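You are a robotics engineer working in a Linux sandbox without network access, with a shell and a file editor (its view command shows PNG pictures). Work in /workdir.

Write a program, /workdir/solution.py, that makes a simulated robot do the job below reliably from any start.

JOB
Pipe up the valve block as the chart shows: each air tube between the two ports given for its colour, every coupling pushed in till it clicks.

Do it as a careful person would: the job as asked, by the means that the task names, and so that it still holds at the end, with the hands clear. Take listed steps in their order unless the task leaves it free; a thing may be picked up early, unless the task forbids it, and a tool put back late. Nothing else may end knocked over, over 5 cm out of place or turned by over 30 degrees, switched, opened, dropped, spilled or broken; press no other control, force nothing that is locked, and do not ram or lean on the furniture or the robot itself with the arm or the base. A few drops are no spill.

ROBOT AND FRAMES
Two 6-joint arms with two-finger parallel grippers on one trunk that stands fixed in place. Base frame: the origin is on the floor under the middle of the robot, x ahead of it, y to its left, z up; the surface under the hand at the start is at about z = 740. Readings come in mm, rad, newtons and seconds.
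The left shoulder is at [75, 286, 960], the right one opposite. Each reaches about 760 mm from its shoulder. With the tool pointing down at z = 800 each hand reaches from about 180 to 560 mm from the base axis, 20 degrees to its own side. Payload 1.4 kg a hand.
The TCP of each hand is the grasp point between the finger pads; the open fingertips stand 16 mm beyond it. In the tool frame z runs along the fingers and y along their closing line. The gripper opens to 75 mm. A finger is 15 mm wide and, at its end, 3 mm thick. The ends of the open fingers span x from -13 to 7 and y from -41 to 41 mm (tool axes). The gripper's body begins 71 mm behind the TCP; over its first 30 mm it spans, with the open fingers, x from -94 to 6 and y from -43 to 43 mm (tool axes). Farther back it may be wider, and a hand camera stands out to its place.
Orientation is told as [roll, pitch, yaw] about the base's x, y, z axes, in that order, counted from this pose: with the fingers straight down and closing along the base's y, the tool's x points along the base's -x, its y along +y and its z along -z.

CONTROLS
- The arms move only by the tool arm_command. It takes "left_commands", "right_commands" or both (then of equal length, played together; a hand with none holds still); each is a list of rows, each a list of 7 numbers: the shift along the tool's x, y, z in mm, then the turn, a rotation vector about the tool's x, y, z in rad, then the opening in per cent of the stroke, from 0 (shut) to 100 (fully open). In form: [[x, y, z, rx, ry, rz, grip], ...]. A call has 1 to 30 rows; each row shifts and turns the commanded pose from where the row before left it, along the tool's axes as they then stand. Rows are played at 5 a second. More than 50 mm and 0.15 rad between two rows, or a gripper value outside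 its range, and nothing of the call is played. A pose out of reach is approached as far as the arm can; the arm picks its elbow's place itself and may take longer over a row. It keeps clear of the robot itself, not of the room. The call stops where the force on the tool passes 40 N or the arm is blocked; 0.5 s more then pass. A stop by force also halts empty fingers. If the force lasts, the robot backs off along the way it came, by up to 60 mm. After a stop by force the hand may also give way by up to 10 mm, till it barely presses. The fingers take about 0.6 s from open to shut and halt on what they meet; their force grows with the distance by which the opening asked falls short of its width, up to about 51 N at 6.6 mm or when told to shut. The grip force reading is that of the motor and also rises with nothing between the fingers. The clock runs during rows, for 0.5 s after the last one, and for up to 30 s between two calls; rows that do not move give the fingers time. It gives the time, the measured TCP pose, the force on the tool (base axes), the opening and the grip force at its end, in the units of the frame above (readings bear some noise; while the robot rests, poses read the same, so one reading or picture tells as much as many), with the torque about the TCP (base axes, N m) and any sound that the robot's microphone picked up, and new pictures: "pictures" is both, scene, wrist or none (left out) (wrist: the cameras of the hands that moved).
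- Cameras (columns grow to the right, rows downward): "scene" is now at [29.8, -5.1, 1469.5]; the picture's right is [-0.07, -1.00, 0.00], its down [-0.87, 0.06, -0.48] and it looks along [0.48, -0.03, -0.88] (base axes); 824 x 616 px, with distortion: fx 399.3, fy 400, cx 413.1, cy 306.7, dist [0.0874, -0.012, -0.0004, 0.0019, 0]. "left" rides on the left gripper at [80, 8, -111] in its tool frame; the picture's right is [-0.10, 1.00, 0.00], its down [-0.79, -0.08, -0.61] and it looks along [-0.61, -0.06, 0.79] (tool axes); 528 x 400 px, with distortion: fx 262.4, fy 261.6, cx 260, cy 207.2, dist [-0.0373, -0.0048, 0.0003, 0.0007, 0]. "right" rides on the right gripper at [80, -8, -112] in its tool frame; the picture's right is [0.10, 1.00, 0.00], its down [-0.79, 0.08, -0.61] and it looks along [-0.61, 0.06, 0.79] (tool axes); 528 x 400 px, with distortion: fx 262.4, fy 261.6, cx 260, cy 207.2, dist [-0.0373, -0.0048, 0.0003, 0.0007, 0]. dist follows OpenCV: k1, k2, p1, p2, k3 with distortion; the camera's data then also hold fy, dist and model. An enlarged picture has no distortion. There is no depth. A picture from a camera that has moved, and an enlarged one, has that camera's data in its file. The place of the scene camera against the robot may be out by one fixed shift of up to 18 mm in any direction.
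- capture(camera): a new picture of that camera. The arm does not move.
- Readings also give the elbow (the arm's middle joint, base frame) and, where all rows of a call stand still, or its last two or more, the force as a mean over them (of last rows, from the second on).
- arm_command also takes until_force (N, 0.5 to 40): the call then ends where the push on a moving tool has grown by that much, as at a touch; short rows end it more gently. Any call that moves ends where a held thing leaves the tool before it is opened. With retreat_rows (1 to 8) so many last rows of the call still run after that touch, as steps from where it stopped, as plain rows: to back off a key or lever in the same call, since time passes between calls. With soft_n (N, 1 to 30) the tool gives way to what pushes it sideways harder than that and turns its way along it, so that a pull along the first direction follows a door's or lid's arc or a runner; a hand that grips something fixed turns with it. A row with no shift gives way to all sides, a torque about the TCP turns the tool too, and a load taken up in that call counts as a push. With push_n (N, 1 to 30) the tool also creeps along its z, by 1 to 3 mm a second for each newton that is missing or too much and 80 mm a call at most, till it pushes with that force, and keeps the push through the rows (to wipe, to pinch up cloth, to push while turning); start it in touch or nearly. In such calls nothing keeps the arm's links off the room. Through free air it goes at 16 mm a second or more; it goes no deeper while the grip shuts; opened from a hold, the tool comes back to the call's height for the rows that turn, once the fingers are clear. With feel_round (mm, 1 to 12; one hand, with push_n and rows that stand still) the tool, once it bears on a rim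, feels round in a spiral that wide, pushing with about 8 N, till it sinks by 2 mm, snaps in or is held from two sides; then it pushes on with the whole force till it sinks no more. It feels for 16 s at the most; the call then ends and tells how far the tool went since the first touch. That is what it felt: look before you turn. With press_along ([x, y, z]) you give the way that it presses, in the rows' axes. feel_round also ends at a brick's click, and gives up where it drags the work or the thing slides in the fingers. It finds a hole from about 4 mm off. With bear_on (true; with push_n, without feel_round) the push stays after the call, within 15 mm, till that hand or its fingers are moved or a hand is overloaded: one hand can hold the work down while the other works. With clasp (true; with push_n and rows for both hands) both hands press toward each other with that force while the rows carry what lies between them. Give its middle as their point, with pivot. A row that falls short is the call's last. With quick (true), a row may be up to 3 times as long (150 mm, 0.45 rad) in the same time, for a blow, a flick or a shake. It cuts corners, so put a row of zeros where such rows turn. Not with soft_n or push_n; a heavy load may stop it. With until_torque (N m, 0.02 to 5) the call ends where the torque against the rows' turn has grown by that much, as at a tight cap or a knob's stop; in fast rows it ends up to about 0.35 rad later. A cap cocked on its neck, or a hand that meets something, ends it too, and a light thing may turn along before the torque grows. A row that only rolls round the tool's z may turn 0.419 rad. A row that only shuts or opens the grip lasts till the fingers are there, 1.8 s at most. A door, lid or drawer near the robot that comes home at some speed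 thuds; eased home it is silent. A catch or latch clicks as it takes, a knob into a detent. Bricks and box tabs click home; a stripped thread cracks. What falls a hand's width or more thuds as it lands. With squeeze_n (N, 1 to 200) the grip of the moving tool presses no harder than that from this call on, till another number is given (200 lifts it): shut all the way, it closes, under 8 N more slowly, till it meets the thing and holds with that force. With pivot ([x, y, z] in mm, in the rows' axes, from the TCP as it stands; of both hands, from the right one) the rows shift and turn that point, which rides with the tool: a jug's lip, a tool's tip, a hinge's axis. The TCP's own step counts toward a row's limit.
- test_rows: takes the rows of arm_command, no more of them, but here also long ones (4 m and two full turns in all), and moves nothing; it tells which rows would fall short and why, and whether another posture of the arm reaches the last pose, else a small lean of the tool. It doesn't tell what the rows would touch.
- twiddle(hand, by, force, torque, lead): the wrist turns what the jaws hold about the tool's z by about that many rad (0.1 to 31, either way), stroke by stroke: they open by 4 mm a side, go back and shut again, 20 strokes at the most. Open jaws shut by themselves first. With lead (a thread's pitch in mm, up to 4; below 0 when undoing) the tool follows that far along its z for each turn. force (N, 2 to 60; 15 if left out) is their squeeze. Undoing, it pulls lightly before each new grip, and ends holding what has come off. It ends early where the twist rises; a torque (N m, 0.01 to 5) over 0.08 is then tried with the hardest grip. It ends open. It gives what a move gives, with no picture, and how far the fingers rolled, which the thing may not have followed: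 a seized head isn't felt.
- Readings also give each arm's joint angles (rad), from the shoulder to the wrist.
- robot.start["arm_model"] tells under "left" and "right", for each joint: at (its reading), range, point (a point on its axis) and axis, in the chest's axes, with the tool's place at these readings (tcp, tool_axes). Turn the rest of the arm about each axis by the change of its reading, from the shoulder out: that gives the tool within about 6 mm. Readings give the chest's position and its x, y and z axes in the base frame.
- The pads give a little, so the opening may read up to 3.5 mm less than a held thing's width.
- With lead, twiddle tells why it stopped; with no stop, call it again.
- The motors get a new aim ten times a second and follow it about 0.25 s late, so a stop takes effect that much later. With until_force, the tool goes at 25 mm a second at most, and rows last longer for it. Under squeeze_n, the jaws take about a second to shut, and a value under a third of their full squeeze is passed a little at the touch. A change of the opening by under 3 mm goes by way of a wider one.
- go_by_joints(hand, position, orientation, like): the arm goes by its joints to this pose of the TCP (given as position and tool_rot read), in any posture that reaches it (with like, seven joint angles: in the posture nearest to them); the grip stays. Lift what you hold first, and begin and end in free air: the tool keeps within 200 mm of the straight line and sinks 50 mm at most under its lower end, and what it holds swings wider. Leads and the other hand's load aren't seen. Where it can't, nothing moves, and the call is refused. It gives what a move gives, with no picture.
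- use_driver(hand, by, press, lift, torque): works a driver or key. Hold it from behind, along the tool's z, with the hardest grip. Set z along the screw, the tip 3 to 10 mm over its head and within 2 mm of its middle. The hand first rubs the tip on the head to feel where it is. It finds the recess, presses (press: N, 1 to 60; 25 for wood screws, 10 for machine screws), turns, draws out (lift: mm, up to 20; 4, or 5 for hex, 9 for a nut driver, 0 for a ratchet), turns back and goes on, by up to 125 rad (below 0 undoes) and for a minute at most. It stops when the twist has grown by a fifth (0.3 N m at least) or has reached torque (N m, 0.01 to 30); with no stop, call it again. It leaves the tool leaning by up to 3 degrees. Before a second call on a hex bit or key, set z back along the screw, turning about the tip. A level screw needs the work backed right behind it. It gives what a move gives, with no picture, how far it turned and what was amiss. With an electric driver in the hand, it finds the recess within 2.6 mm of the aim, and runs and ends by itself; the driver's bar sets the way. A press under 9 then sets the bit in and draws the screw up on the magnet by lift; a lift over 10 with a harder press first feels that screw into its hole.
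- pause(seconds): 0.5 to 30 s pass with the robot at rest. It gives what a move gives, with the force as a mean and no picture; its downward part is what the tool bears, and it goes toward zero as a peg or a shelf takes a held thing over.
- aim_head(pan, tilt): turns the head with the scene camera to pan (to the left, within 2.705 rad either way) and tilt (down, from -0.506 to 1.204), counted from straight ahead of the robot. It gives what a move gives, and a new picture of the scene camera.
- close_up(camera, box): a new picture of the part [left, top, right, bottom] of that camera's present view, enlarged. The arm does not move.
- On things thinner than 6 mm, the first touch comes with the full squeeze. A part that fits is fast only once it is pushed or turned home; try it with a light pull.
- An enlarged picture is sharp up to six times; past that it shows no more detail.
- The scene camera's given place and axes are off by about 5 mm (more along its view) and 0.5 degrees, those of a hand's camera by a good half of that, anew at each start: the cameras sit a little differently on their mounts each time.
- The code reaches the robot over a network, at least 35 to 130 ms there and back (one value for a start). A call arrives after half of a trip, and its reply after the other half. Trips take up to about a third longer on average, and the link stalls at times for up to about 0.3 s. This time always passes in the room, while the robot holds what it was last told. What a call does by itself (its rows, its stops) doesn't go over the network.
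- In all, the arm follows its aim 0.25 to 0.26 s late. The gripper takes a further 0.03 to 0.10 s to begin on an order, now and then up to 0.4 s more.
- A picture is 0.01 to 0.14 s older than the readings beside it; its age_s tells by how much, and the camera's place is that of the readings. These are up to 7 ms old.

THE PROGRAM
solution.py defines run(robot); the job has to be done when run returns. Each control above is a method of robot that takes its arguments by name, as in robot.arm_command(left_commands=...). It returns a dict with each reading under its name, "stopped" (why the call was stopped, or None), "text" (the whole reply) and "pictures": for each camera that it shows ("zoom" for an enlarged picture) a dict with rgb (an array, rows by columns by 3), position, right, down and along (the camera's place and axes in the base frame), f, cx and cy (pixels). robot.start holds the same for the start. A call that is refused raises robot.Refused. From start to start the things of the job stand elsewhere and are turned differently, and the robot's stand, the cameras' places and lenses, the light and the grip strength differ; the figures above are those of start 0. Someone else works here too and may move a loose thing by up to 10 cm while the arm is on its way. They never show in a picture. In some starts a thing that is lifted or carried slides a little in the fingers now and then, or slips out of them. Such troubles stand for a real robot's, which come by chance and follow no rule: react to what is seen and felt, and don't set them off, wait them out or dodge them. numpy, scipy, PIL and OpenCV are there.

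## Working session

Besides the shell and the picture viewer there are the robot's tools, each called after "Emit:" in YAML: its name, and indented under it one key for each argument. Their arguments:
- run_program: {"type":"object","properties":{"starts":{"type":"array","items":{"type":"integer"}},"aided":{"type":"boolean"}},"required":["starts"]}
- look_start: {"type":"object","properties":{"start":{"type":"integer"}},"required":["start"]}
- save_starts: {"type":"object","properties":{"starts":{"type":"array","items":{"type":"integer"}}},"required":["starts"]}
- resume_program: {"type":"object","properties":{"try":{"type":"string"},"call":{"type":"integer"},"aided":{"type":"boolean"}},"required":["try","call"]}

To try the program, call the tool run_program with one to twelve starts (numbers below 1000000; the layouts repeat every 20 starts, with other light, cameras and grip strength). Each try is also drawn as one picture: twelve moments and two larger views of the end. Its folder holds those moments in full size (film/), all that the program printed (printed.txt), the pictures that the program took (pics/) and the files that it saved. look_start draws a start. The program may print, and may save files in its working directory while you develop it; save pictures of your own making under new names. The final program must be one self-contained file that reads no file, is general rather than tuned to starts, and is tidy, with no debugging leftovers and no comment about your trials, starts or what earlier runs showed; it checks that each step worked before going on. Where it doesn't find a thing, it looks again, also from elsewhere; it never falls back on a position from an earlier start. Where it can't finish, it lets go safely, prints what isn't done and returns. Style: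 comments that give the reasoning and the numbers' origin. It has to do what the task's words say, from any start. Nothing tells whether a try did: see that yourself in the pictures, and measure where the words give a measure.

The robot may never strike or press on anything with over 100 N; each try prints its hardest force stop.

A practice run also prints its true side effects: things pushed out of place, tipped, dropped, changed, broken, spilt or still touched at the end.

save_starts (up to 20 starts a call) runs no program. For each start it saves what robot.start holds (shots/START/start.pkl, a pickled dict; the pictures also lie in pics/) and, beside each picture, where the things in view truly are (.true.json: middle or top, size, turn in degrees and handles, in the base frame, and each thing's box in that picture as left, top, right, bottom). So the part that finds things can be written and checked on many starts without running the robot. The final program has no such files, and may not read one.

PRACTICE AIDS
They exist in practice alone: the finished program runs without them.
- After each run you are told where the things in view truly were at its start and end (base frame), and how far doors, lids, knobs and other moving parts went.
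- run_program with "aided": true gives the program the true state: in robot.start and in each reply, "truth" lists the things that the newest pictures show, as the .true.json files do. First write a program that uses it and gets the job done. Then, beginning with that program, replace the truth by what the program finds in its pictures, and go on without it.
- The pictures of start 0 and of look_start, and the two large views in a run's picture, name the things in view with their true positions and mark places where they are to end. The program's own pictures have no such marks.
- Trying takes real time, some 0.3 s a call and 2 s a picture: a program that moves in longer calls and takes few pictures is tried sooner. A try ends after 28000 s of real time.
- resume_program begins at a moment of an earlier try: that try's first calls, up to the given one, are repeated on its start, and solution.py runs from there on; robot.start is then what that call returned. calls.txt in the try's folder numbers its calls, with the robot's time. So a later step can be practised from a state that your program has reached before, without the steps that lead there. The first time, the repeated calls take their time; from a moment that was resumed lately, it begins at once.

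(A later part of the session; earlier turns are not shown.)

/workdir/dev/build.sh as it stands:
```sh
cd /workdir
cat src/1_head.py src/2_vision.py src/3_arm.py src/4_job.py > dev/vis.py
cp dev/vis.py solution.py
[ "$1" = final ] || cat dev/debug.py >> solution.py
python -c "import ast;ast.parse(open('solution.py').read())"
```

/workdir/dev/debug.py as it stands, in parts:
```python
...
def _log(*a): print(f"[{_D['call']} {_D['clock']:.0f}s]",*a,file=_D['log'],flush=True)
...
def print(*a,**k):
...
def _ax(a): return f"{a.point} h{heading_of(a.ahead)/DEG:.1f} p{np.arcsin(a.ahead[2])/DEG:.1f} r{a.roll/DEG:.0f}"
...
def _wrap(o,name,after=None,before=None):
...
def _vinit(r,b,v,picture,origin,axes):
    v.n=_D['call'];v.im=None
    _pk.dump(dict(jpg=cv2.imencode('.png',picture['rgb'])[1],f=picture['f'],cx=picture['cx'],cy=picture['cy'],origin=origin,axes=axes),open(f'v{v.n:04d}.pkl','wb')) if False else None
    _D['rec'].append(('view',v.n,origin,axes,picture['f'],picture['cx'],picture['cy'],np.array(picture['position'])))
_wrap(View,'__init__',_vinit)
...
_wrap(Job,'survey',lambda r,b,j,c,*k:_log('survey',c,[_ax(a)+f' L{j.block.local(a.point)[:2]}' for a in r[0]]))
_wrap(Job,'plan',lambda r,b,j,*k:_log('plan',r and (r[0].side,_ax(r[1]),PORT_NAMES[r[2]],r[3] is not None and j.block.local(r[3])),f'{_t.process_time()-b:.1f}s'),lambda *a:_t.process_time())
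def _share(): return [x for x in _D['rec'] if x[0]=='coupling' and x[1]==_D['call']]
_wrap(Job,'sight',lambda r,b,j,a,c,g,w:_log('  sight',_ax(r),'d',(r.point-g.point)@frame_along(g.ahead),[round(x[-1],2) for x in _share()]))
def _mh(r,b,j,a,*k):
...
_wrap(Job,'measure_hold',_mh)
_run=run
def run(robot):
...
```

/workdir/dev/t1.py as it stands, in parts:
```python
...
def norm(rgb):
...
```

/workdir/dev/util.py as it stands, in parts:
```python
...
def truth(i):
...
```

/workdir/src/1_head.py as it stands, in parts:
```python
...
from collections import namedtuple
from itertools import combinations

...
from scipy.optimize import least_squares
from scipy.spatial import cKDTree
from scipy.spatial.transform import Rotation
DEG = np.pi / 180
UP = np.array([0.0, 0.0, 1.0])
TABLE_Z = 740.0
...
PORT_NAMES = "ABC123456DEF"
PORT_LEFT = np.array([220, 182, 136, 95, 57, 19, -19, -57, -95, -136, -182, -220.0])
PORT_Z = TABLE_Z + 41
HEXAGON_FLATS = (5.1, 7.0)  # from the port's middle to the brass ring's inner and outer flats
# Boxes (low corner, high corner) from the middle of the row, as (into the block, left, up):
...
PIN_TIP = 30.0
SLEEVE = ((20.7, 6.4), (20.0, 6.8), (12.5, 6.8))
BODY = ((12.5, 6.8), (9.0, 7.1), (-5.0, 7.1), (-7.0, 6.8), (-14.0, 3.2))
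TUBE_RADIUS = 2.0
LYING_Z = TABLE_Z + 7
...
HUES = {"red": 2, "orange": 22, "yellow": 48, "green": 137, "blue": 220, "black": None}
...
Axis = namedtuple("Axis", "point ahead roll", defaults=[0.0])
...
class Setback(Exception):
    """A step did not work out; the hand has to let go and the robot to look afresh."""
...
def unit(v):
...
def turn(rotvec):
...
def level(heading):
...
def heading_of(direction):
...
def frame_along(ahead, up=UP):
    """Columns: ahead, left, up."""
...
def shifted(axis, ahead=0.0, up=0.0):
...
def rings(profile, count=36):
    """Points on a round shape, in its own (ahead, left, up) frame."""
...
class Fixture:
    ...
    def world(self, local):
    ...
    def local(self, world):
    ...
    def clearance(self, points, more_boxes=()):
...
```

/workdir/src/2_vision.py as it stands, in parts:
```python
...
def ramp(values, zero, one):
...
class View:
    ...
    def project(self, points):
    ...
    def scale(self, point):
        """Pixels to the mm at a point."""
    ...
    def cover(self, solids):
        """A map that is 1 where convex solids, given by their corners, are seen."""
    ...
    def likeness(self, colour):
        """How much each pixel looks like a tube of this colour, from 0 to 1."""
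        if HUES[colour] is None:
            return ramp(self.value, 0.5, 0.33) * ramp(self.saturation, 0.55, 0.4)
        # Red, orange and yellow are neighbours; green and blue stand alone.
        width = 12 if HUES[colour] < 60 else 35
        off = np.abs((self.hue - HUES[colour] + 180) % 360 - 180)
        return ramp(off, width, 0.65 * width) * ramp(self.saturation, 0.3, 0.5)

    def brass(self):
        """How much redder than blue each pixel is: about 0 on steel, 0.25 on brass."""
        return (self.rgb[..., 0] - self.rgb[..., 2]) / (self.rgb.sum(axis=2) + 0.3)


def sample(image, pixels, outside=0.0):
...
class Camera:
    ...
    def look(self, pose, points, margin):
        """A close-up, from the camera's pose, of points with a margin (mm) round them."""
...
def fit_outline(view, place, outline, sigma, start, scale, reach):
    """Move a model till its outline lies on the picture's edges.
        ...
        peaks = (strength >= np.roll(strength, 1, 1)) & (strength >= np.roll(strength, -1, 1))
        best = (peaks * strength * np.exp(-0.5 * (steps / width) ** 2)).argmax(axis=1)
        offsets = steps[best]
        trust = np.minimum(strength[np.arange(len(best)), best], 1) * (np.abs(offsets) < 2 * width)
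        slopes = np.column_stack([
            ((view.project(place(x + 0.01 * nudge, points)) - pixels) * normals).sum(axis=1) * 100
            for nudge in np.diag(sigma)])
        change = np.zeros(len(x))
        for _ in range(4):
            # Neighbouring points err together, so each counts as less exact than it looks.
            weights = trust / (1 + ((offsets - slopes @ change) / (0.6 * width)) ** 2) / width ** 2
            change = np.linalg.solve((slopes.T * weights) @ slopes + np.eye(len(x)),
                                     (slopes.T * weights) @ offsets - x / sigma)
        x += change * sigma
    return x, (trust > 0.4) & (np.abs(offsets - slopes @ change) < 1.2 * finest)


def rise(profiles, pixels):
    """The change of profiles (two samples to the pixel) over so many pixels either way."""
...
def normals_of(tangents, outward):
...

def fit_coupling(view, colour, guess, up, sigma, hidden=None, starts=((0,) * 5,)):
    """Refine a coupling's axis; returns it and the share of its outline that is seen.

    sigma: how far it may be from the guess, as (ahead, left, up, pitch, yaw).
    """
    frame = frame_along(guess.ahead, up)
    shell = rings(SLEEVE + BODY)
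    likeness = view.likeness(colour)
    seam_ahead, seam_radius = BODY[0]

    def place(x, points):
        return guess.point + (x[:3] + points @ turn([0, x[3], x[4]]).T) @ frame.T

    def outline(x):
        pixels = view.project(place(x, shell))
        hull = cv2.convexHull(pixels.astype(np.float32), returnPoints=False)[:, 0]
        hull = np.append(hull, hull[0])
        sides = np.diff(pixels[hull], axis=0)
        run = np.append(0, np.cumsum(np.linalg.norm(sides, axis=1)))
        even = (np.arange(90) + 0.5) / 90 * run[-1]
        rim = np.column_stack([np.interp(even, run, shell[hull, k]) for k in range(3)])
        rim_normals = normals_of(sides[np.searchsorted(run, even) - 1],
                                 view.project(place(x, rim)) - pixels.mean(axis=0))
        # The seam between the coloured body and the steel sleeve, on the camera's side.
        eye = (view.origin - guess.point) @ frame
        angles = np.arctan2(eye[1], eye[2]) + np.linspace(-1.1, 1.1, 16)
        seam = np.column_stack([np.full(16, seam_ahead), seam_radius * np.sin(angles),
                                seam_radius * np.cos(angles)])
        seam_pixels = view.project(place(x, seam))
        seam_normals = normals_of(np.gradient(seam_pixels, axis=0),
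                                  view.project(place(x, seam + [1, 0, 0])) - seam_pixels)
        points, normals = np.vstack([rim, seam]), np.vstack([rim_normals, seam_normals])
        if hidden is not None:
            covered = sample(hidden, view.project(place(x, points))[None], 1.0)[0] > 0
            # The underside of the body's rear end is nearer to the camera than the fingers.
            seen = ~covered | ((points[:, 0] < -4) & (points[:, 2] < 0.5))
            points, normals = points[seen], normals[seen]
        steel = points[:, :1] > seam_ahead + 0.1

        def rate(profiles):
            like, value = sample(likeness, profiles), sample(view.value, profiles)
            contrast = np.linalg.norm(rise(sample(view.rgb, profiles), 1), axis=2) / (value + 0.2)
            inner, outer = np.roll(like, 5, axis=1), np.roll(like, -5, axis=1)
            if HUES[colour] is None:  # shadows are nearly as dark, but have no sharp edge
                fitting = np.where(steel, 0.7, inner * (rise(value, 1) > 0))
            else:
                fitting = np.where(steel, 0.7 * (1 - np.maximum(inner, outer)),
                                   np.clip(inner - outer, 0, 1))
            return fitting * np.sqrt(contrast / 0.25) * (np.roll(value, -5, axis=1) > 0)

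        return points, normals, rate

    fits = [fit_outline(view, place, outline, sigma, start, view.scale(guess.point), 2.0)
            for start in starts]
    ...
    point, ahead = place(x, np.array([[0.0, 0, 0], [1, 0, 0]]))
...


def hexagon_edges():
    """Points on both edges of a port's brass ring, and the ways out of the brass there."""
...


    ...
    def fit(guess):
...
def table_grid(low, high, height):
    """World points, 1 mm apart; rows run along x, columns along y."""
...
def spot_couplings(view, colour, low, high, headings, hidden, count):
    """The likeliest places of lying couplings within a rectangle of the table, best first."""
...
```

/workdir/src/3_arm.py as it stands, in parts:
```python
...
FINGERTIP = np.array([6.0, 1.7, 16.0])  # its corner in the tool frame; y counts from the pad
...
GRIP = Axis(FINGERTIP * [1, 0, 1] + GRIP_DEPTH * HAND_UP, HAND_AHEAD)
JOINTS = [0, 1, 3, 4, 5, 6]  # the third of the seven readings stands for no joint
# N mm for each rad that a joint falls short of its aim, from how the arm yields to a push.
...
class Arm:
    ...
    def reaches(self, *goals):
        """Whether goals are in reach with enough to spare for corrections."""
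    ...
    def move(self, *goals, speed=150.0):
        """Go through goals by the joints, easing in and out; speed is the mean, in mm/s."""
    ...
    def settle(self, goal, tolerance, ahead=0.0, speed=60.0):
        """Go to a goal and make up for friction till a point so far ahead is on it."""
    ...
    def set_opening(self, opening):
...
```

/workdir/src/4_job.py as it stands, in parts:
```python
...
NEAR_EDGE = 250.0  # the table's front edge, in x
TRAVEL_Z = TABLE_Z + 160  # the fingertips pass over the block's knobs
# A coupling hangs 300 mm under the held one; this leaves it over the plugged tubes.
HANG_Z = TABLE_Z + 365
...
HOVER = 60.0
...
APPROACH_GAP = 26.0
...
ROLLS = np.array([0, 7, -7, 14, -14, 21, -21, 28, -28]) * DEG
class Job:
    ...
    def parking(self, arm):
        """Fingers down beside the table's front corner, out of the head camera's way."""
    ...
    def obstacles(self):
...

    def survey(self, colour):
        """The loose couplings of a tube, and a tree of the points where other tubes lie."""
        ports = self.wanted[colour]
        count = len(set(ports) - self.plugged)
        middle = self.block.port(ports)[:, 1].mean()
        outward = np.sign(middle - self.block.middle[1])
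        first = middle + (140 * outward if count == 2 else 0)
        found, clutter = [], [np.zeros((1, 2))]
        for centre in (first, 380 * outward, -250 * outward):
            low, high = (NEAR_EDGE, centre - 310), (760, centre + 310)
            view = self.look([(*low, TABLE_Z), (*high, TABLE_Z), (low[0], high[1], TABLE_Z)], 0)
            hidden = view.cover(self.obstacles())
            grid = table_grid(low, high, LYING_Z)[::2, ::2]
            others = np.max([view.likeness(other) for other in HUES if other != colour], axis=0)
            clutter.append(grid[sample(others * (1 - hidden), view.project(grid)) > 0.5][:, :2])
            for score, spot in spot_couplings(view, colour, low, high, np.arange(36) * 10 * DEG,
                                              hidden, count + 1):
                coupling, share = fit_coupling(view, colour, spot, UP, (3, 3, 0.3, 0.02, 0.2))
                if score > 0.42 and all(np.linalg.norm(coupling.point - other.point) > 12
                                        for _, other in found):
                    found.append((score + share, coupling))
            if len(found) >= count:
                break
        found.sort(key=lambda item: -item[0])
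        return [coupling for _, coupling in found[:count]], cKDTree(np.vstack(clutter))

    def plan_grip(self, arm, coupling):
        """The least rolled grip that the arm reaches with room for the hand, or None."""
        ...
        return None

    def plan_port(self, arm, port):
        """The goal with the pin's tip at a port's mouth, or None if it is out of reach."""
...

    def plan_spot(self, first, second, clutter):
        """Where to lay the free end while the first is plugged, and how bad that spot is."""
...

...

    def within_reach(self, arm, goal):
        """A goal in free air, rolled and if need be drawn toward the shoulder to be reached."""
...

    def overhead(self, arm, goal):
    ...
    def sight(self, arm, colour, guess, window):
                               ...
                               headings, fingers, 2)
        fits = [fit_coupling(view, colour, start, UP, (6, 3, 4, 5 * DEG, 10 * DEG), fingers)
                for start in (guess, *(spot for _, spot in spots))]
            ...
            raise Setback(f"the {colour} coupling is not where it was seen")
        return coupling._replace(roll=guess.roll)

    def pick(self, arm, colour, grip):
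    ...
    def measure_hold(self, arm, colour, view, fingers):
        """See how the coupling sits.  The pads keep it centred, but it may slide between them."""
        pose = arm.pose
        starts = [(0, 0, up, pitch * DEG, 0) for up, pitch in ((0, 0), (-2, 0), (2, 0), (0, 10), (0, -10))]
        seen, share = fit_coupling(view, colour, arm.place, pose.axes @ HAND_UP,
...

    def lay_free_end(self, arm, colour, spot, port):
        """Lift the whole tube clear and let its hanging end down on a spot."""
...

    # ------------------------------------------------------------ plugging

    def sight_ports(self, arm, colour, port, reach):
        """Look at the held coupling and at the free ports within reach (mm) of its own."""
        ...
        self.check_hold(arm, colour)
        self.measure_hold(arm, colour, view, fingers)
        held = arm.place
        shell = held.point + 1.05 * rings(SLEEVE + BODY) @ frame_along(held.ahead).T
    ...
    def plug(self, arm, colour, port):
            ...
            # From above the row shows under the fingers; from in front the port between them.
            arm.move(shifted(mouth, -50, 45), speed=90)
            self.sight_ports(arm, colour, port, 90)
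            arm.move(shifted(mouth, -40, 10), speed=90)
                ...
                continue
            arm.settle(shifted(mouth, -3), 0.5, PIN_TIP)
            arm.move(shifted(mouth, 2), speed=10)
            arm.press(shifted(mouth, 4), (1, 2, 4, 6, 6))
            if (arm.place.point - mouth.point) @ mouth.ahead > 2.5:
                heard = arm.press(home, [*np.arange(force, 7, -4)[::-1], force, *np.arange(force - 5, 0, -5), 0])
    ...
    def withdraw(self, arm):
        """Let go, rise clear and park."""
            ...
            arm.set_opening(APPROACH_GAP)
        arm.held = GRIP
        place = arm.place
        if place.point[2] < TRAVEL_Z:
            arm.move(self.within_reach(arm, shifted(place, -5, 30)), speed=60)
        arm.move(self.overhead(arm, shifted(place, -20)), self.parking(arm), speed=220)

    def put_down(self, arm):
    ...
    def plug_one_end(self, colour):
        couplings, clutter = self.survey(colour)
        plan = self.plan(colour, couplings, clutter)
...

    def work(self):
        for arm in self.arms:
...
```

View /tmp/a.png

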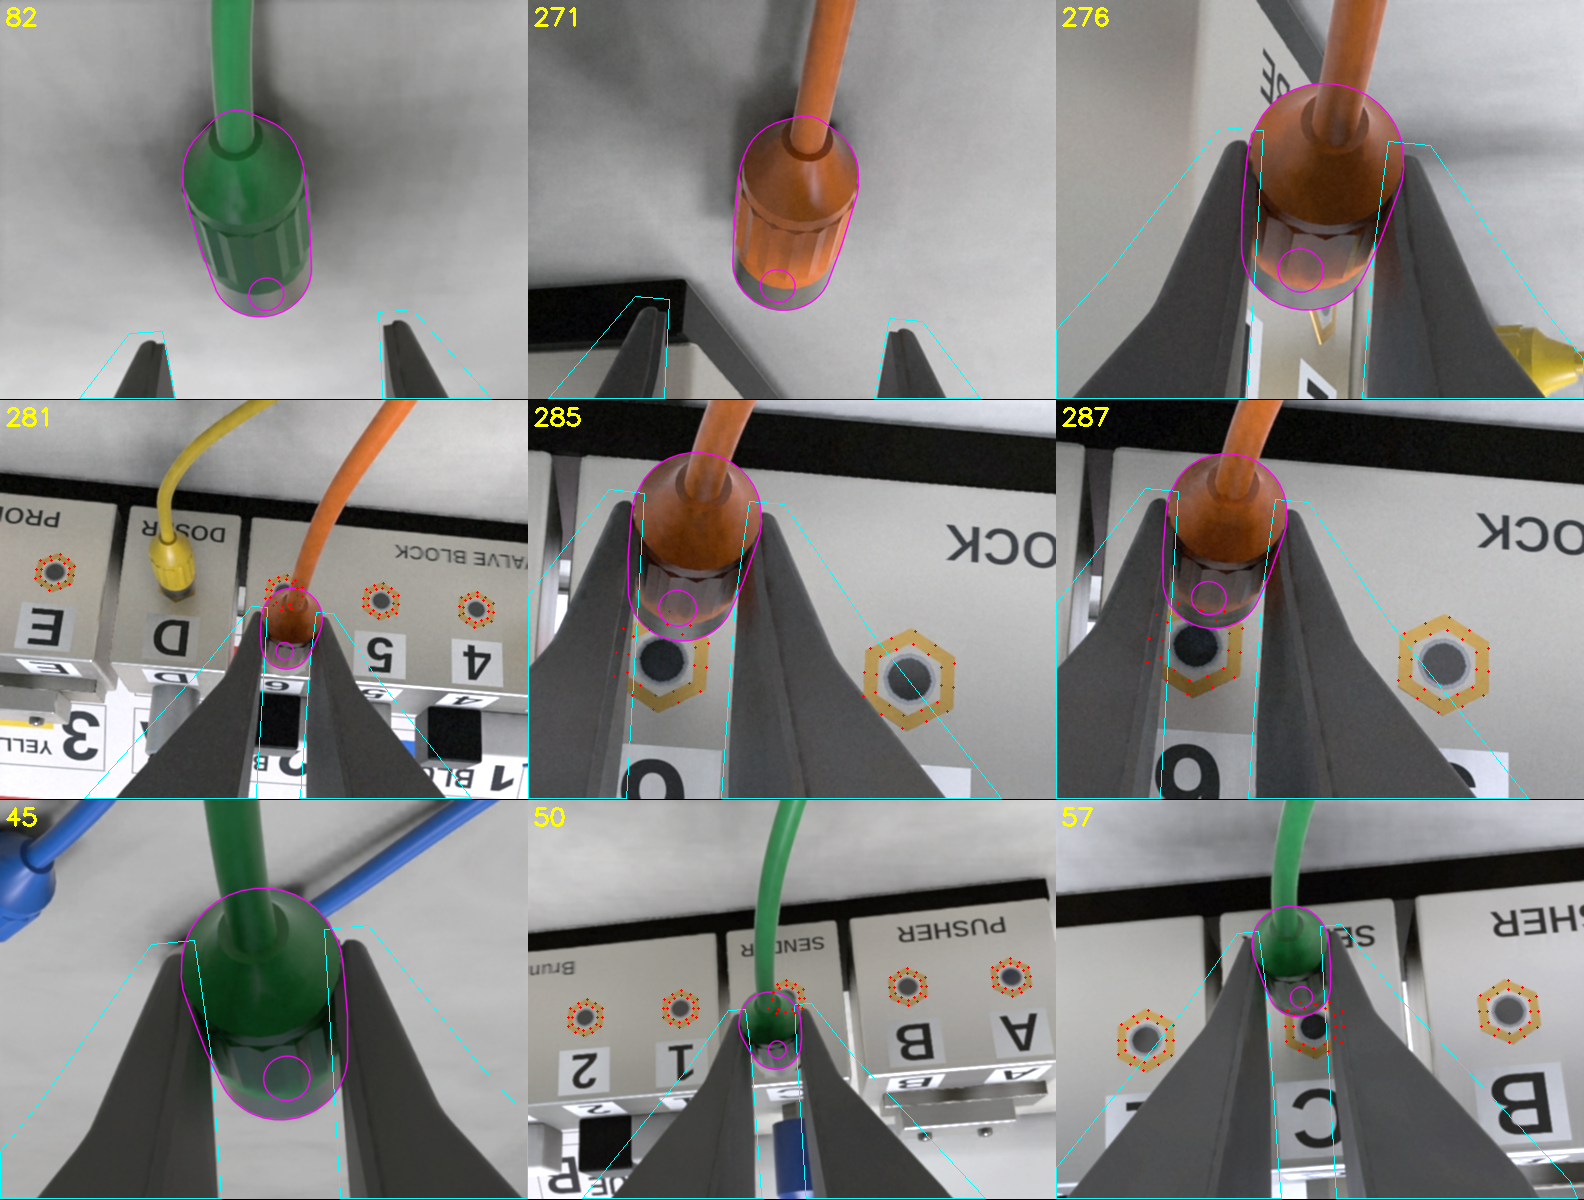

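```bash
cd /workdir; awk '/\[826 /{c++} c==1' runs/015_start0/log.txt | head -16 | cut -c1-150; python dev/ov.py 015_start0 g0.6 534 540 549 $(awk '/\[826 /{c++} c==1 && /held/{print substr($1,2)}' runs/015_start0/log.txt | head -3); python - <<'E'
import sys;sys.path.insert(0,'/workdir/dev')
from util import *
a=cv2.imread('/tmp/a.png');b=cv2.imread('/workdir/runs/010_start1/pics/003_zoom.png')[290:400,132:528]
b=cv2.resize((255*(b/255.)**.7).astype('uint8'),None,fx=4,fy=4,interpolation=cv2.INTER_CUBIC)
cv2.imwrite('/tmp/a.png',np.vstack([a,b[:,:a.shape[1]]]));print(truth(1)[0])
E
```

```text
[826 952s]   press 6 tip [ 0.9 -0.8  2.2]  h-0.0 p-0.1 r-0 F [-3.6, -0.4, -1.4] 12.2 
[827 953s]   press 0 tip [-0.5  0.2  0.6]  h0.2 p0.4 r0 F [1.6, 0.4, -0.4] 12.2 
[830 956s]   held [ 2.1 -0.2 -1.7] yaw,pitch [-0.2  3. ] tip [ 2.1 -0.3 -0.2] [0.68] 12.2
[830 956s]   ports ['[ 2.9 -0.1 -1.2]0.90']
[830 956s]   learn right moved [-0.5  0.2  0.2] [-0.  0.  0.] err [-0.5 -4.9 -0.2] [-0.8  1.   2.9]
[834 959s]   settle 3 [1.5 0.6 1. ]
[835 959s]   held [ 1.9 -0.2 -1.7] yaw,pitch [-0.2  3. ] tip [ 1.8 -0.3 -0.1] [0.8] 12.2
[835 959s]   ports ['[ 1.7 -0.9 -0.3]0.49']
[835 959s]   learn right moved [-0.2  0.8 -0.1] [-0.  -0.   0.1] err [-0.9 -4.1  0.1] [-0.7  1.   3. ]
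[836 960s]   settle 1 [ 1.6 -0.   0.9]
[837 960s]   held [ 1.6 -0.2 -1.5] yaw,pitch [-0.3  2.7] tip [ 1.6 -0.4 -0.1] [0.76] 12.2
[837 960s]   ports ['[ 0.2 -0.1 -0.2]0.50']
[837 960s]   learn right moved [0.1 0.1 0.1] [ 0.  0. -0.] err [-0.8 -4.   0.3] [-0.7  1.   3. ]
[848 969s]   settle 11 [-1.8 -0.1 -1.4]
[850 972s]   press 6 tip [-2.6 -0.1 -0.5]  h0.2 p-1.1 r0 F [-12.3, -0.6, 0.7] 12.2 
[851 973s]   press 0 tip [-4.4  1.2 -1.5]  h0.5 p-1.0 r0 F [-0.3, 0.3, 2.0] 12.2 
{'name': 'blue coupling', 'centre': [438.0, 290.0, 747.0], 'size': [14.0, 14.0, 44.0], 'yaw': -172.0, 'tilt': 90, 'foot_top_z': [740.0, 754.0]}
```

View /tmp/a.png

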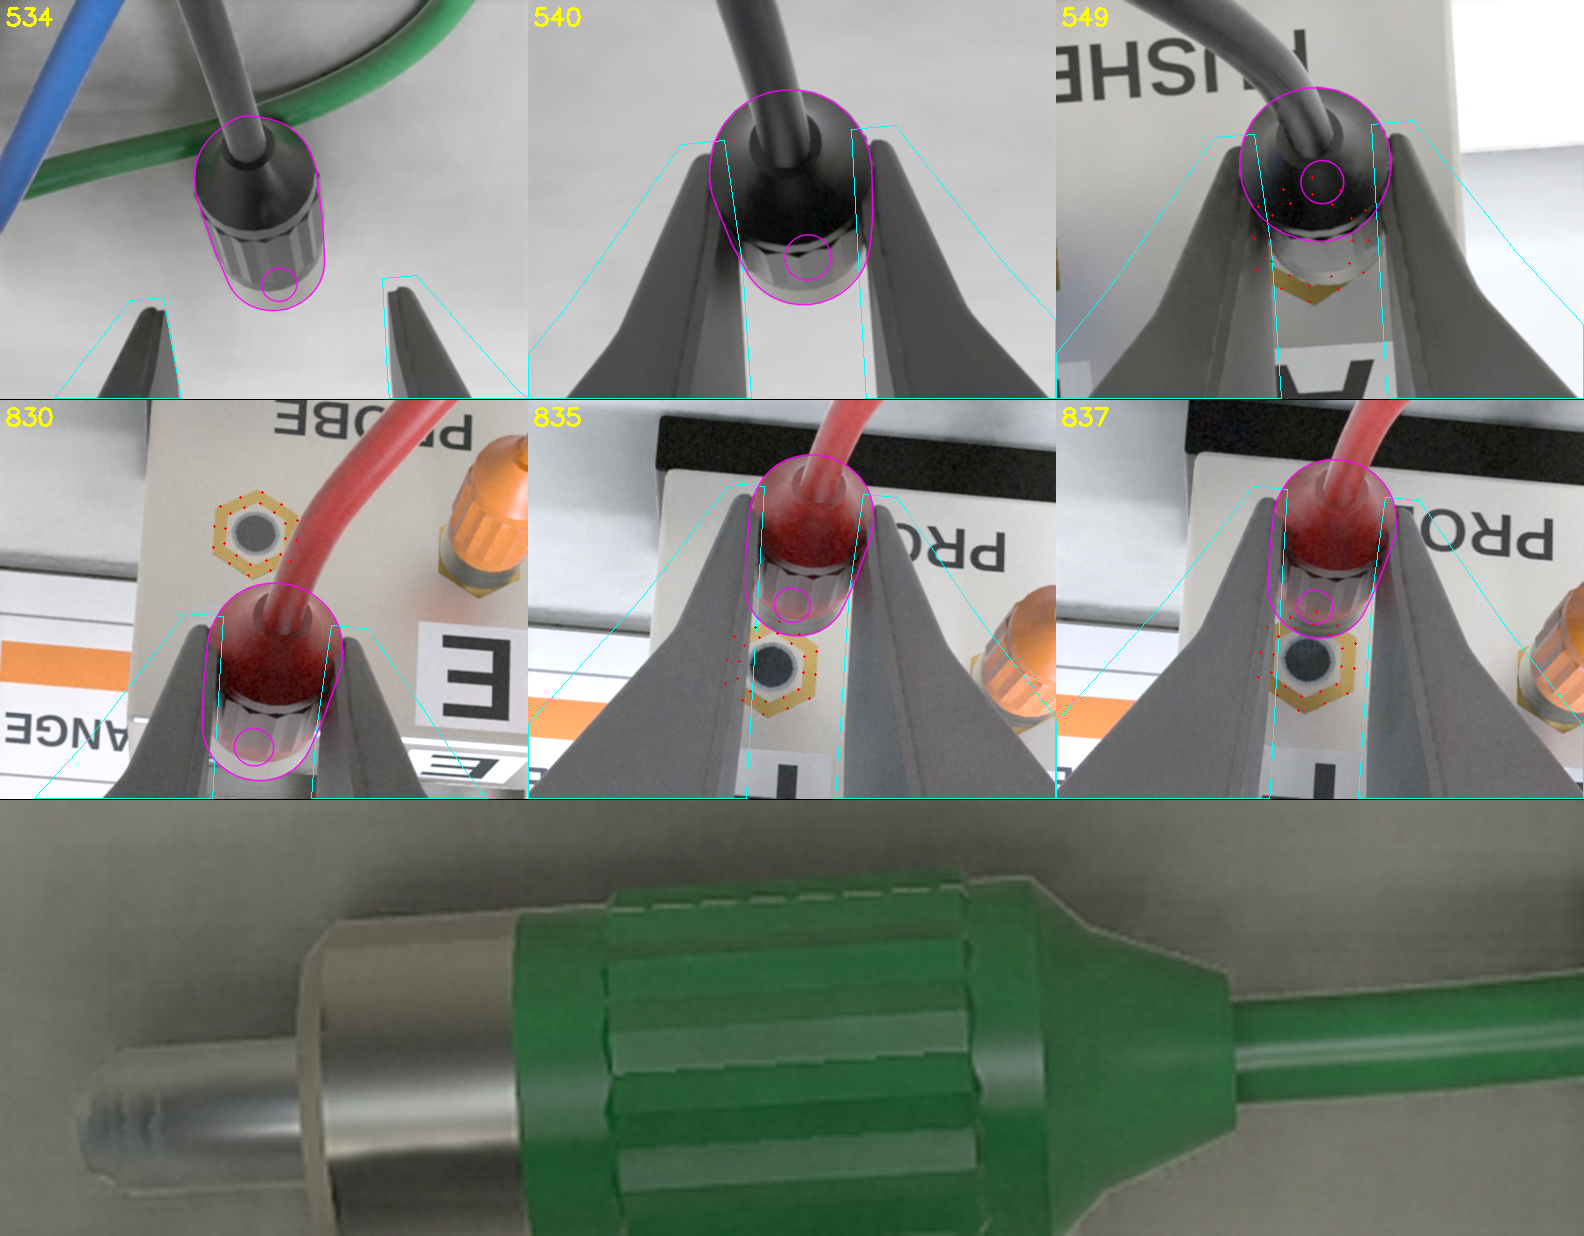

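```bash
cd /workdir; cp src/4_job.py dev/job_hang.py; python - <<'E'
def sub(path,pairs):
    s=open(path).read()
    for a,b in pairs:
        if isinstance(a,tuple):
            i=s.index(a[0]);j=s.index(a[1],i);s=s[:i]+b+s[j:]
        else:
            assert a in s,a;s=s.replace(a,b)
    open(path,'w').write(s)
import inspect
open('dev/sub.py','w').write('''def sub(path,pairs):
    s=open(path).read()
    for a,b in pairs:
        if isinstance(a,tuple):
            i=s.index(a[0]);j=s.index(a[1],i) if a[1] else len(s);s=s[:i]+b+s[j:]
        else:
            assert a in s,a;s=s.replace(a,b)
    open(path,'w').write(s)
''')
sub('src/1_head.py',[("(5.1, 7.0)","(5.0, 6.9)"),
(("SLEEVE =","TUBE_RADIUS"),'''SLEEVE = ((21.0, 6.0), (20.0, 6.95), (13.0, 6.95))  # steel
BODY = ((13.0, 6.95), (9.5, 7.2), (-4.0, 7.2), (-6.5, 6.95), (-14.0, 3.05))  # coloured
TUBE_LENGTH = 290.0
'''),("from scipy.spatial import cKDTree","from scipy.sparse.csgraph import dijkstra\nfrom scipy.spatial import cKDTree")])
sub('src/2_vision.py',[
('''        width = 12 if HUES[colour] < 60 else 35
''','''        width, paleness = (12, 0.3) if HUES[colour] < 60 else (35, 0.12)
'''),("ramp(self.saturation, 0.3, 0.5)","ramp(self.saturation, paleness, paleness + 0.2)"),
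("# Red, orange and yellow are neighbours; green and blue stand alone.","# Red, orange, yellow, brass and wood are neighbours; green and blue stand alone."),
(("def fit_coupling(","def hexagon_edges"),'''def fit_coupling(view, colour, guess, up, sigma, hidden=None, starts=((0,) * 5,)):
    """Refine a coupling's axis; returns it and the share of its edges that is seen.

    sigma: how far it may be from the guess, as (ahead, left, up, pitch, yaw).
    """
    frame = frame_along(guess.ahead, up)
    shell = rings(SLEEVE + BODY)
    tint = view.tint(colour)
    eye = (view.origin - guess.point) @ frame
    angles = np.arctan2(eye[1], eye[2]) + np.linspace(-1.0, 1.0, 16)
    # Two edges cross it: the seam of sleeve and body, and the rim of the cone at its rear.
    # That rim shows only from low behind, where the body's top glints and the cone is dark.
    arcs = [np.column_stack([np.full(16, ahead), radius * np.sin(angles), radius * np.cos(angles)])
            for ahead, radius in ((BODY[0], BODY[3]) if unit(eye)[0] < -0.9 else (BODY[0],))]

    def place(x, points):
        return guess.point + (x[:3] + points @ turn([0, x[3], x[4]]).T) @ frame.T

    def outline(x):
        pixels = view.project(place(x, shell))
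        hull = cv2.convexHull(pixels.astype(np.float32), returnPoints=False)[:, 0]
        hull = np.append(hull, hull[0])
        sides = np.diff(pixels[hull], axis=0)
        run = np.append(0, np.cumsum(np.linalg.norm(sides, axis=1)))
        even = (np.arange(90) + 0.5) / 90 * run[-1]
        points = np.column_stack([np.interp(even, run, shell[hull, k]) for k in range(3)])
        normals = normals_of(sides[np.searchsorted(run, even) - 1],
                             view.project(place(x, points)) - pixels.mean(axis=0))
        kinds = np.where(points[:, 0] > BODY[0][0], "steel", "body")
        for arc, kind in zip(arcs, ("seam", "rim")):
            pixels = view.project(place(x, arc))
            forward = view.project(place(x, arc + [1, 0, 0])) - pixels
            points, kinds = np.vstack([points, arc]), np.append(kinds, [kind] * len(arc))
            normals = np.vstack([normals, normals_of(np.gradient(pixels, axis=0), forward)])
        seen = points[:, 0] > BODY[3][0] - 0.5  # the cone is hollow, and the tube hides its end
        if hidden is not None:
            # The underside of the body's rear end is nearer to the camera than the fingers.
            seen &= ((sample(hidden, view.project(place(x, points))[None], 1.0)[0] == 0)
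                     | ((points[:, 0] < -4) & (points[:, 2] < -1)))
        kinds = kinds[seen, None]

        def rate(profiles):
            value = sample(view.value, profiles)
            brighter = rise(value, 1) / (value + 0.2)
            paler = -rise(sample(tint, profiles), 1) / (value + 0.2)
            edge = np.select([kinds == "steel", kinds == "rim", kinds == "seam"],
                             [np.abs(brighter) - paler.clip(0) * (HUES[colour] is not None),
                              brighter, paler + 0.3 * np.abs(brighter)], paler + 0.3 * brighter)
            return np.sqrt(edge.clip(0) / 0.15) * (np.roll(value, -5, axis=1) > 0)

        return points[seen], normals[seen], rate

    fits = [fit_outline(view, place, outline, sigma, start, view.scale(guess.point), 1.5)
            for start in starts]
    x, on_edge = max(fits, key=lambda fit: fit[1].mean() - 0.02 * np.sum((fit[0] / sigma) ** 2))
    point, ahead = place(x, np.array([[0.0, 0, 0], [1, 0, 0]]))
    return Axis(point, ahead - point, guess.roll), on_edge.mean()


'''),
('''    def brass(self):''','''    def tint(self, colour):
        """How much of a tube's colour each pixel holds; this mixes evenly across an edge."""
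        if HUES[colour] is None:
            return -self.value
        return self.rgb @ np.cos((HUES[colour] - np.array([0, 120, 240])) * DEG).astype(np.float32)

    def brass(self):''')])
s=open('src/2_vision.py').read().rstrip()+'''


def tube_points(view, colour, low, high, hidden):
    """Where a colour lies within a rectangle of the table, as points 2 mm apart."""
    grid = table_grid(low, high, TABLE_Z + TUBE_RADIUS)[::2, ::2]
    return grid[sample(view.likeness(colour) * (1 - hidden), view.project(grid)) > 0.4]


def lengths_along(points, ends):
    """How far along the tube each of its points is from the nearest of some ends."""
    tree = cKDTree(np.vstack([ends, points]))
    # Steps of 20 mm bridge a coupling lying across, but not the two legs of the tube's bend.
    steps = tree.sparse_distance_matrix(tree, 20, output_type="coo_matrix")
    return dijkstra(steps, indices=range(len(ends)), min_only=True)[len(ends):]


def tube_axis(points, near):
    """The tube's middle line where it is nearest to a place."""
    nearest = points[np.linalg.norm(points - near, axis=1).argmin()]
    distances = np.linalg.norm(points - nearest, axis=1)
    stretch = points[distances < 16]
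    along = np.linalg.svd(stretch - stretch.mean(axis=0))[2][0]
    return Axis(points[distances < 7].mean(axis=0), level(heading_of(along)))

'''
open('src/2_vision.py','w').write(s)
sub('src/3_arm.py',[('''JOINTS = [0''','''# A tube is pinched with the fingers upright and their tips on the table.
PINCH = Axis(np.array([0, 0, FINGERTIP[2] - TUBE_RADIUS]), np.array([-1.0, 0, 0]))
JOINTS = [0''')])
sub('src/4_job.py',[
(("# A coupling hangs 300","HOVER"),'''# Held by its middle, a tube lets its pins hang this far down.
HANG = 180.0
'''),
(("    def survey(","    def plan_grip"),'''    def survey(self, colour):
        """A tube's loose couplings, its own points, and a tree of the other tubes' points."""
        ports = self.wanted[colour]
        count = len(set(ports) - self.plugged)
        middle = self.block.port(ports)[:, 1].mean()
        outward = np.sign(middle - self.block.middle[1])
        found, own, clutter = [], [], [np.zeros((1, 3))]
        for centre in (middle + 150 * outward, 400 * outward, -250 * outward):
            low, high = (NEAR_EDGE - 30, centre - 330), (780, centre + 330)
            view = self.look([(*low, TABLE_Z), (*high, TABLE_Z), (low[0], high[1], TABLE_Z)], 0)
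            hidden = view.cover(self.obstacles())
            for other in HUES:
                (own if other == colour else clutter).append(tube_points(view, other, low, high, hidden))
            for score, spot in spot_couplings(view, colour, low, high, np.arange(36) * 10 * DEG,
                                              hidden, count + 1):
                coupling, share = fit_coupling(view, colour, spot, UP, (3, 3, 0.3, 0.02, 0.2))
                if score > 0.42 and all(np.linalg.norm(coupling.point - other.point) > 12
                                        for _, other in found):
                    found.append((score + share, coupling))
            if len(found) >= count:
                break
        found.sort(key=lambda item: -item[0])
        return [coupling for _, coupling in found[:count]], np.vstack(own), cKDTree(np.vstack(clutter))

'''),
(("    def plan_spot(","    def within_reach"),'''    def plan_bed(self, colour, clutter):
        """Where to lay a tube: the middle between its couplings, which face the block."""
        lefts = PORT_LEFT[self.wanted[colour]]
        # Slanting inward a little, as the wrist turns no farther.
        ahead = turn(-np.sign(lefts.mean()) * 25 * DEG * UP) @ self.block.inward
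        depth, aside = np.mgrid[75:126:10, -150:151:10].reshape(2, -1)
        beds = self.block.world(np.column_stack([-depth, lefts.mean() + aside,
                                                 np.full(len(depth), LYING_Z - PORT_Z)]))
        room = np.min([clutter.query(beds + frame_along(ahead) @ (along, left, 0))[0]
                       for along in (-15, 15) for left in (-27, 27)], axis=0)
        cost = np.maximum(40 - room, 0) ** 2 / 10 + 0.1 * np.abs(aside) + 0.3 * (depth - 75)
        return Axis(beds[cost.argmin()], ahead)

    def plan_pinch(self, couplings, points, clutter, bed):
        """The best (arm, pinch, the hand's heading at the bed) to move a tube, or None."""
        if not couplings or not len(points):
            return None
        lengths = lengths_along(points, [shifted(each, BODY[-1][0]).point for each in couplings])
        costs = np.abs(lengths - TUBE_LENGTH / 2 - 10) + 4 * np.maximum(20 - clutter.query(points)[0], 0)
        for index in np.argsort(costs)[:240:8]:
            if costs[index] > 130:
                break
            tube = tube_axis(points, points[index])
            for arm in sorted(self.arms, key=lambda arm: -arm.outward * tube.point[1]):
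                arm.held = PINCH
                across = arm.outward * np.cross(UP, bed.ahead)
                for way in sorted((1, -1), key=lambda way: -way * tube.ahead @ (across + [1, 0, 0])):
                    pinch = self.plan_grip(arm, Axis(tube.point, way * tube.ahead))
                    if pinch:
                        return arm, pinch, across
        return None

    def plan(self, colour, couplings, clutter):
        """The best (arm, grip, port) for the tube's next end, or None if it lies badly."""
        ports = [port for port in self.wanted[colour] if port not in self.plugged]
        options = []
        for port, coupling, arm in product(ports, couplings, self.arms):
            cost = 3 * max(25 - clutter.query(coupling.point)[0], 0)
            cost += 0.05 * np.linalg.norm(coupling.point - arm.chain.points[0])
            if len(ports) == 2:
                # The end left lying swings round to point away from the port; it has to lie
                # so near to the block that a hand can still take it from behind.
                others = [other for other in couplings if other is not coupling]
                if not others or others[0].ahead @ self.block.inward < 0.3:
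                    continue
                depth, left, _ = self.block.local(others[0].point)
                if not -160 < depth < -35 or abs(left - PORT_LEFT[port]) > 270:
                    continue
                # Else this end's tube would come to lie over the other coupling.
                cost += 200 * ((left - PORT_LEFT[port]) * (PORT_LEFT[ports].mean() - PORT_LEFT[port]) < 0)
                cost += 100 * ((left - PORT_LEFT[port]) * (left - self.block.local(coupling.point)[1]) < 0)
                cost += 2 * max(70 - abs(left - PORT_LEFT[port]), 0) + 0.1 * abs(PORT_LEFT[port])
            arm.held = GRIP
            mouth, grip = self.plan_port(arm, port), self.plan_grip(arm, coupling)
            if mouth and grip:
                options.append((cost + 2 * (abs(grip.roll) + abs(mouth.roll)) / DEG, (arm, grip, port)))
        return min(options, key=lambda option: option[0])[1] if options else None

'''),
("(6, 3, 4, 5 * DEG, 10 * DEG), fingers)","(8, 3, 5, 6 * DEG, 10 * DEG), fingers)"),
("        return coupling._replace(roll=guess.roll)","        return coupling"),
(("    def lay_free_end","    # ------------------------------------------------------------ plugging"),'''    def lay_out(self, arm, colour, pinch, across, bed):
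        """Lift a tube by its middle, and lay it down drawing back, so that its ends trail."""
        def check():
            if arm.gap < 0.8:
                raise Setback(f"the {colour} tube is not in the fingers")

        def aloft(point, ahead, height):
            return self.within_reach(arm, Axis(np.append(point[:2], TABLE_Z + height), ahead))

        arm.opening = APPROACH_GAP
        arm.move(self.overhead(arm, pinch), shifted(pinch, up=30), speed=200)
        view, fingers = arm.look(pinch.point, 40)
        points = tube_points(view, colour, pinch.point[:2] - 30, pinch.point[:2] + 30, fingers)
        if len(points) < 20:
            raise Setback(f"the {colour} tube is not where it was seen")
        pinch = pinch._replace(point=tube_axis(points, pinch.point).point)
        arm.settle(shifted(pinch, up=14), 2.0)
        for up in range(6, -20, -4):
            before = arm.place.point[2]
            arm.move(shifted(pinch, up=up), speed=25)
            if before - arm.place.point[2] < 1.5:
                break
        arm.set_opening(0.0)
        check()
        height = HANG + 70
        depth, left, _ = self.block.local(pinch.point)
        path = [shifted(pinch, up=30), aloft(pinch.point, pinch.ahead, height)]
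        if depth > -70:  # the hanging ends have to go round the block's end
            path.append(aloft(self.block.world((-70, np.sign(left) * max(abs(left), 300), 0)), pinch.ahead, height))
        arm.move(*path, speed=110)
        check()
        tips = shifted(bed, PIN_TIP).point
        arm.move(aloft(tips - 25 * bed.ahead, across, height), speed=80)
        check()
        arm.move(aloft(tips, across, HANG + 15),
                 *(aloft(tips - HANG * np.cos(angle) * bed.ahead, across, HANG * np.sin(angle))
                   for angle in np.array([75, 55, 35, 10]) * DEG), speed=80)

'''),
('''    def sight_ports(self, arm, colour, port, reach):''','''    def sight_ports(self, arm, colour, port, reach, hold=True):'''),
('''        self.measure_hold(arm, colour, view, fingers)
        held''','''        if hold:
            self.measure_hold(arm, colour, *arm.look(arm.place.point, 18))
        held'''),
("self.sight_ports(arm, colour, port, 90)","self.sight_ports(arm, colour, port, 90, False)"),
("arm.move(shifted(mouth, -50, 45), speed=90)","arm.move(shifted(mouth, -45, 55), speed=90)"),
("arm.settle(shifted(mouth, -3), 0.5, PIN_TIP)","arm.settle(shifted(mouth, -5), 0.6, PIN_TIP)"),
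("@ mouth.ahead > 2.5:","@ mouth.ahead > 1.0:"),
("((0, 0), (-2, 0), (2, 0), (0, 10), (0, -10))","((0, 0), (-2, 0), (2, 0), (0, 5), (0, -6))"),
(("        couplings, clutter = self.survey(colour)","    def work"),'''        couplings, points, clutter = self.survey(colour)
        plan = self.plan(colour, couplings, clutter)
        if not plan:
            bed = self.plan_bed(colour, clutter)
            plan = self.plugged.isdisjoint(self.wanted[colour]) and self.plan_pinch(couplings, points, clutter, bed)
            if not plan:
                raise Setback(f"no {colour} coupling can be taken")
            arm, pinch, across = plan
            try:
                self.lay_out(arm, colour, pinch, across, bed)
            except Setback as setback:
                print(f"{colour}: {setback}")
            self.withdraw(arm)
            return
        arm, grip, port = plan
        try:
            self.pick(arm, colour, grip)
            self.plug(arm, colour, port)
            print(f"{colour}: clicked into port {PORT_NAMES[port]}")
        except Setback as setback:
            print(f"{colour}: {setback}")
            if arm.opening == 0 and arm.gap > 2:
                self.put_down(arm)
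        self.withdraw(arm)

'''),
('''        arm.held = GRIP
        place = arm.place
        if place''','''        place = arm.place
        if place'''),
('''        arm.move(self.overhead(arm, shifted(place, -20)), self.parking(arm), speed=220)''','''        arm.held = GRIP
        arm.move(self.overhead(arm, shifted(arm.place, -15)), self.parking(arm), speed=220)'''),
("for _ in range(4):\n                if not self.plugged","for _ in range(5):\n                if not self.plugged"),
(("    def plan_grip(","    def plan_port"),'''    def plan_grip(self, arm, axis):
        """The least slanted grip that the arm reaches with room for the hand, or None."""
        # A tube, unlike a coupling, need not lie square in the fingers.
        pitches = np.array([0, 15, -15, 30, 42] if arm.held is PINCH else [0]) * DEG
        for roll, pitch in product(ROLLS[:5] if arm.held is PINCH else ROLLS, pitches):
            grip = Axis(axis.point, axis.ahead * np.cos(pitch) + UP * np.sin(pitch), roll)
            if (arm.reaches(grip, shifted(grip, up=HOVER))
                    and min(self.clearance(arm, shifted(grip, up=up), APPROACH_GAP) for up in (0, HOVER)) > 6):
                return grip
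        return None

'''),
])
sub('src/1_head.py',[("import combinations","import combinations, product")])
sub('dev/debug.py',[("np.array(picture['position'])))","np.array(picture['position']),cv2.imencode('.jpg',picture['rgb'],[1,96,cv2.IMWRITE_JPEG_SAMPLING_FACTOR,cv2.IMWRITE_JPEG_SAMPLING_FACTOR_444])[1]))"),
(",r[3] is not None and j.block.local(r[3]))",")"),("round(x[-1],2)","round(float(x[-1]),2)"),
("_run=run","""_wrap(Job,'plan_pinch',lambda r,b,j,c,p,cl,bed:_log('pinch',r and (r[0].side,_ax(r[1])),'bed',j.block.local(bed.point),f'{_t.process_time()-b:.1f}s'),lambda *a:_t.process_time())
_wrap(Job,'lay_out',lambda r,b,j,a,*k:_log('  laid',a.gap,_ax(a.place)))
_run=run""")])
E
sh dev/build.sh
```

```text
(no output)
```

Emit:
run_program:
  starts: [3,10]

```text
start 3: the program crashed; ended at 20 s after 18 calls; force stops 0; side effects: none; picture: runs/016_start3/film.png
truly, at the start (base frame, mm): blue air tube middle [402.0, 244.0, 743.0]; blue coupling middle [328.0, 186.0, 747.0], turned 143.0 degrees; blue coupling middle [368.0, 156.0, 747.0], turned 143.0 degrees; black air tube middle [569.0, 298.0, 743.0]; black coupling middle [518.0, 219.0, 747.0], turned 163.0 degrees; black coupling middle [566.0, 204.0, 747.0], turned 163.0 degrees; yellow air tube middle [404.0, -338.0, 743.0]; yellow coupling middle [375.0, -247.0, 747.0], turned -32.0 degrees; yellow coupling middle [418.0, -273.0, 747.0], turned -32.0 degrees; green air tube middle [370.0, 339.0, 743.0]; green coupling middle [295.0, 283.0, 747.0], turned 142.0 degrees; green coupling middle [335.0, 253.0, 747.0], turned 142.0 degrees; red air tube middle [379.0, -463.0, 743.0]; red coupling middle [345.0, -375.0, 747.0], turned 6.0 degrees; red coupling middle [394.0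, -370.0, 747.0], turned 7.0 degrees; orange air tube middle [653.0, -343.0, 743.0]
truly, at the end (base frame, mm): blue air tube middle [402.0, 244.0, 743.0]; blue coupling middle [328.0, 186.0, 747.0], turned 143.0 degrees; blue coupling middle [368.0, 156.0, 747.0], turned 143.0 degrees; black air tube middle [569.0, 298.0, 743.0]; black coupling middle [518.0, 219.0, 747.0], turned 163.0 degrees; yellow air tube middle [404.0, -338.0, 743.0]; yellow coupling middle [375.0, -247.0, 747.0], turned -32.0 degrees; yellow coupling middle [418.0, -273.0, 747.0], turned -32.0 degrees; green air tube middle [370.0, 339.0, 743.0]; green coupling middle [295.0, 283.0, 747.0], turned 142.0 degrees; green coupling middle [335.0, 253.0, 747.0], turned 142.0 degrees; red air tube middle [379.0, -463.0, 743.0]; red coupling middle [345.0, -375.0, 747.0], turned 6.0 degrees; red coupling middle [394.0, -370.0, 747.0], turned 7.0 degrees; orange air tube middle [653.0, -343.0, 743.0]; orange coupling middle [635.0, -250.0, 747.0], turned -5.0 degrees
plugged 0 cpu 1
Traceback (most recent call last):
  File "solution.py", line 1353, in run
    try: _run(_R(robot))
         ~~~~^^^^^^^^^^^
  File "solution.py", line 1288, in run
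    Job(robot).work()
    ~~~~~~~~~~~~~~~^^
  File "solution.py", line 1276, in work
    arm.move(self.parking(arm), speed=220)
    ~~~~~~~~^^^^^^^^^^^^^^^^^^^^^^^^^^^^^^
  File "solution.py", line 788, in move
    raise Setback(f"out of the {self.side} arm's reach")
<run_path>.Setback: out of the left arm's reach

start 10: the program ran to its end; ended at 845 s after 734 calls; force stops 0; side effects: none; picture: runs/016_start10/film.png
truly, at the start (base frame, mm): blue air tube middle [479.0, 356.0, 744.0]; blue coupling middle [426.0, 282.0, 747.0], turned 156.0 degrees; blue coupling middle [471.0, 261.0, 747.0], turned 156.0 degrees; black air tube middle [591.0, 481.0, 743.0]; black coupling middle [527.0, 412.0, 747.0], turned 153.0 degrees; black coupling middle [572.0, 390.0, 747.0], turned 153.0 degrees; yellow air tube middle [481.0, -337.0, 743.0]; yellow coupling middle [428.0, -259.0, 747.0], turned 19.0 degrees; yellow coupling middle [476.0, -243.0, 747.0], turned 19.0 degrees; green air tube middle [414.0, 502.0, 743.0]; green coupling middle [403.0, 408.0, 747.0], turned -171.0 degrees; green coupling middle [452.0, 416.0, 747.0], turned -171.0 degrees; red air tube middle [327.0, -325.0, 743.0]; red coupling middle [337.0, -232.0, 747.0], turned -21.0 degrees; red coupling middle [383.0, -250.0, 747.0], turned -21.0 degrees; orange air tube middle [582.0, -338.0, 743.0]
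truly, at the end (base frame, mm): blue air tube middle [387.0, 185.0, 765.0]; blue coupling middle [473.0, 149.0, 783.0], turned -90.0 degrees; blue coupling middle [473.0, 236.0, 782.0], turned -90.0 degrees; black air tube middle [464.0, 634.0, 744.0]; black coupling middle [414.0, 541.0, 747.0], turned 160.0 degrees; black coupling middle [483.0, 551.0, 747.0], turned 166.0 degrees; yellow air tube middle [391.0, -4.0, 765.0]; yellow coupling middle [473.0, 73.0, 782.0], turned -89.0 degrees; yellow coupling middle [473.0, -82.0, 782.0], turned -90.0 degrees; green air tube middle [414.0, 503.0, 743.0]; green coupling middle [403.0, 408.0, 747.0], turned -171.0 degrees; green coupling middle [452.0, 418.0, 747.0], turned -172.0 degrees; red air tube middle [393.0, -83.0, 766.0]; red coupling middle [473.0, -3.0, 782.0], turned -89.0 degrees; red coupling middle [473.0, -166.0, 782.0], turned -90.0 degrees; orange air tube middle [385.0, -84.0, 767.0]
green: the green tube is not in the fingers
green: the green tube is not in the fingers
green: the green tube is not in the fingers
green: the green tube is not in the fingers
green: the green tube is not in the fingers
black: the black tube is not where it was seen
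black: the left arm stopped: stopped in row 4 (left hand): the arm was blocked; the commanded pose is now the measured one
black: the black tube is not in the fingers
black: the black tube is not in the fingers
black: the black tube is not in the fingers
black: the black tube is not in the fingers
red: the red coupling did not click into port F
red: the red coupling did not click into port F
red: the red coupling did not click into port F
plugged 8 cpu 50
```

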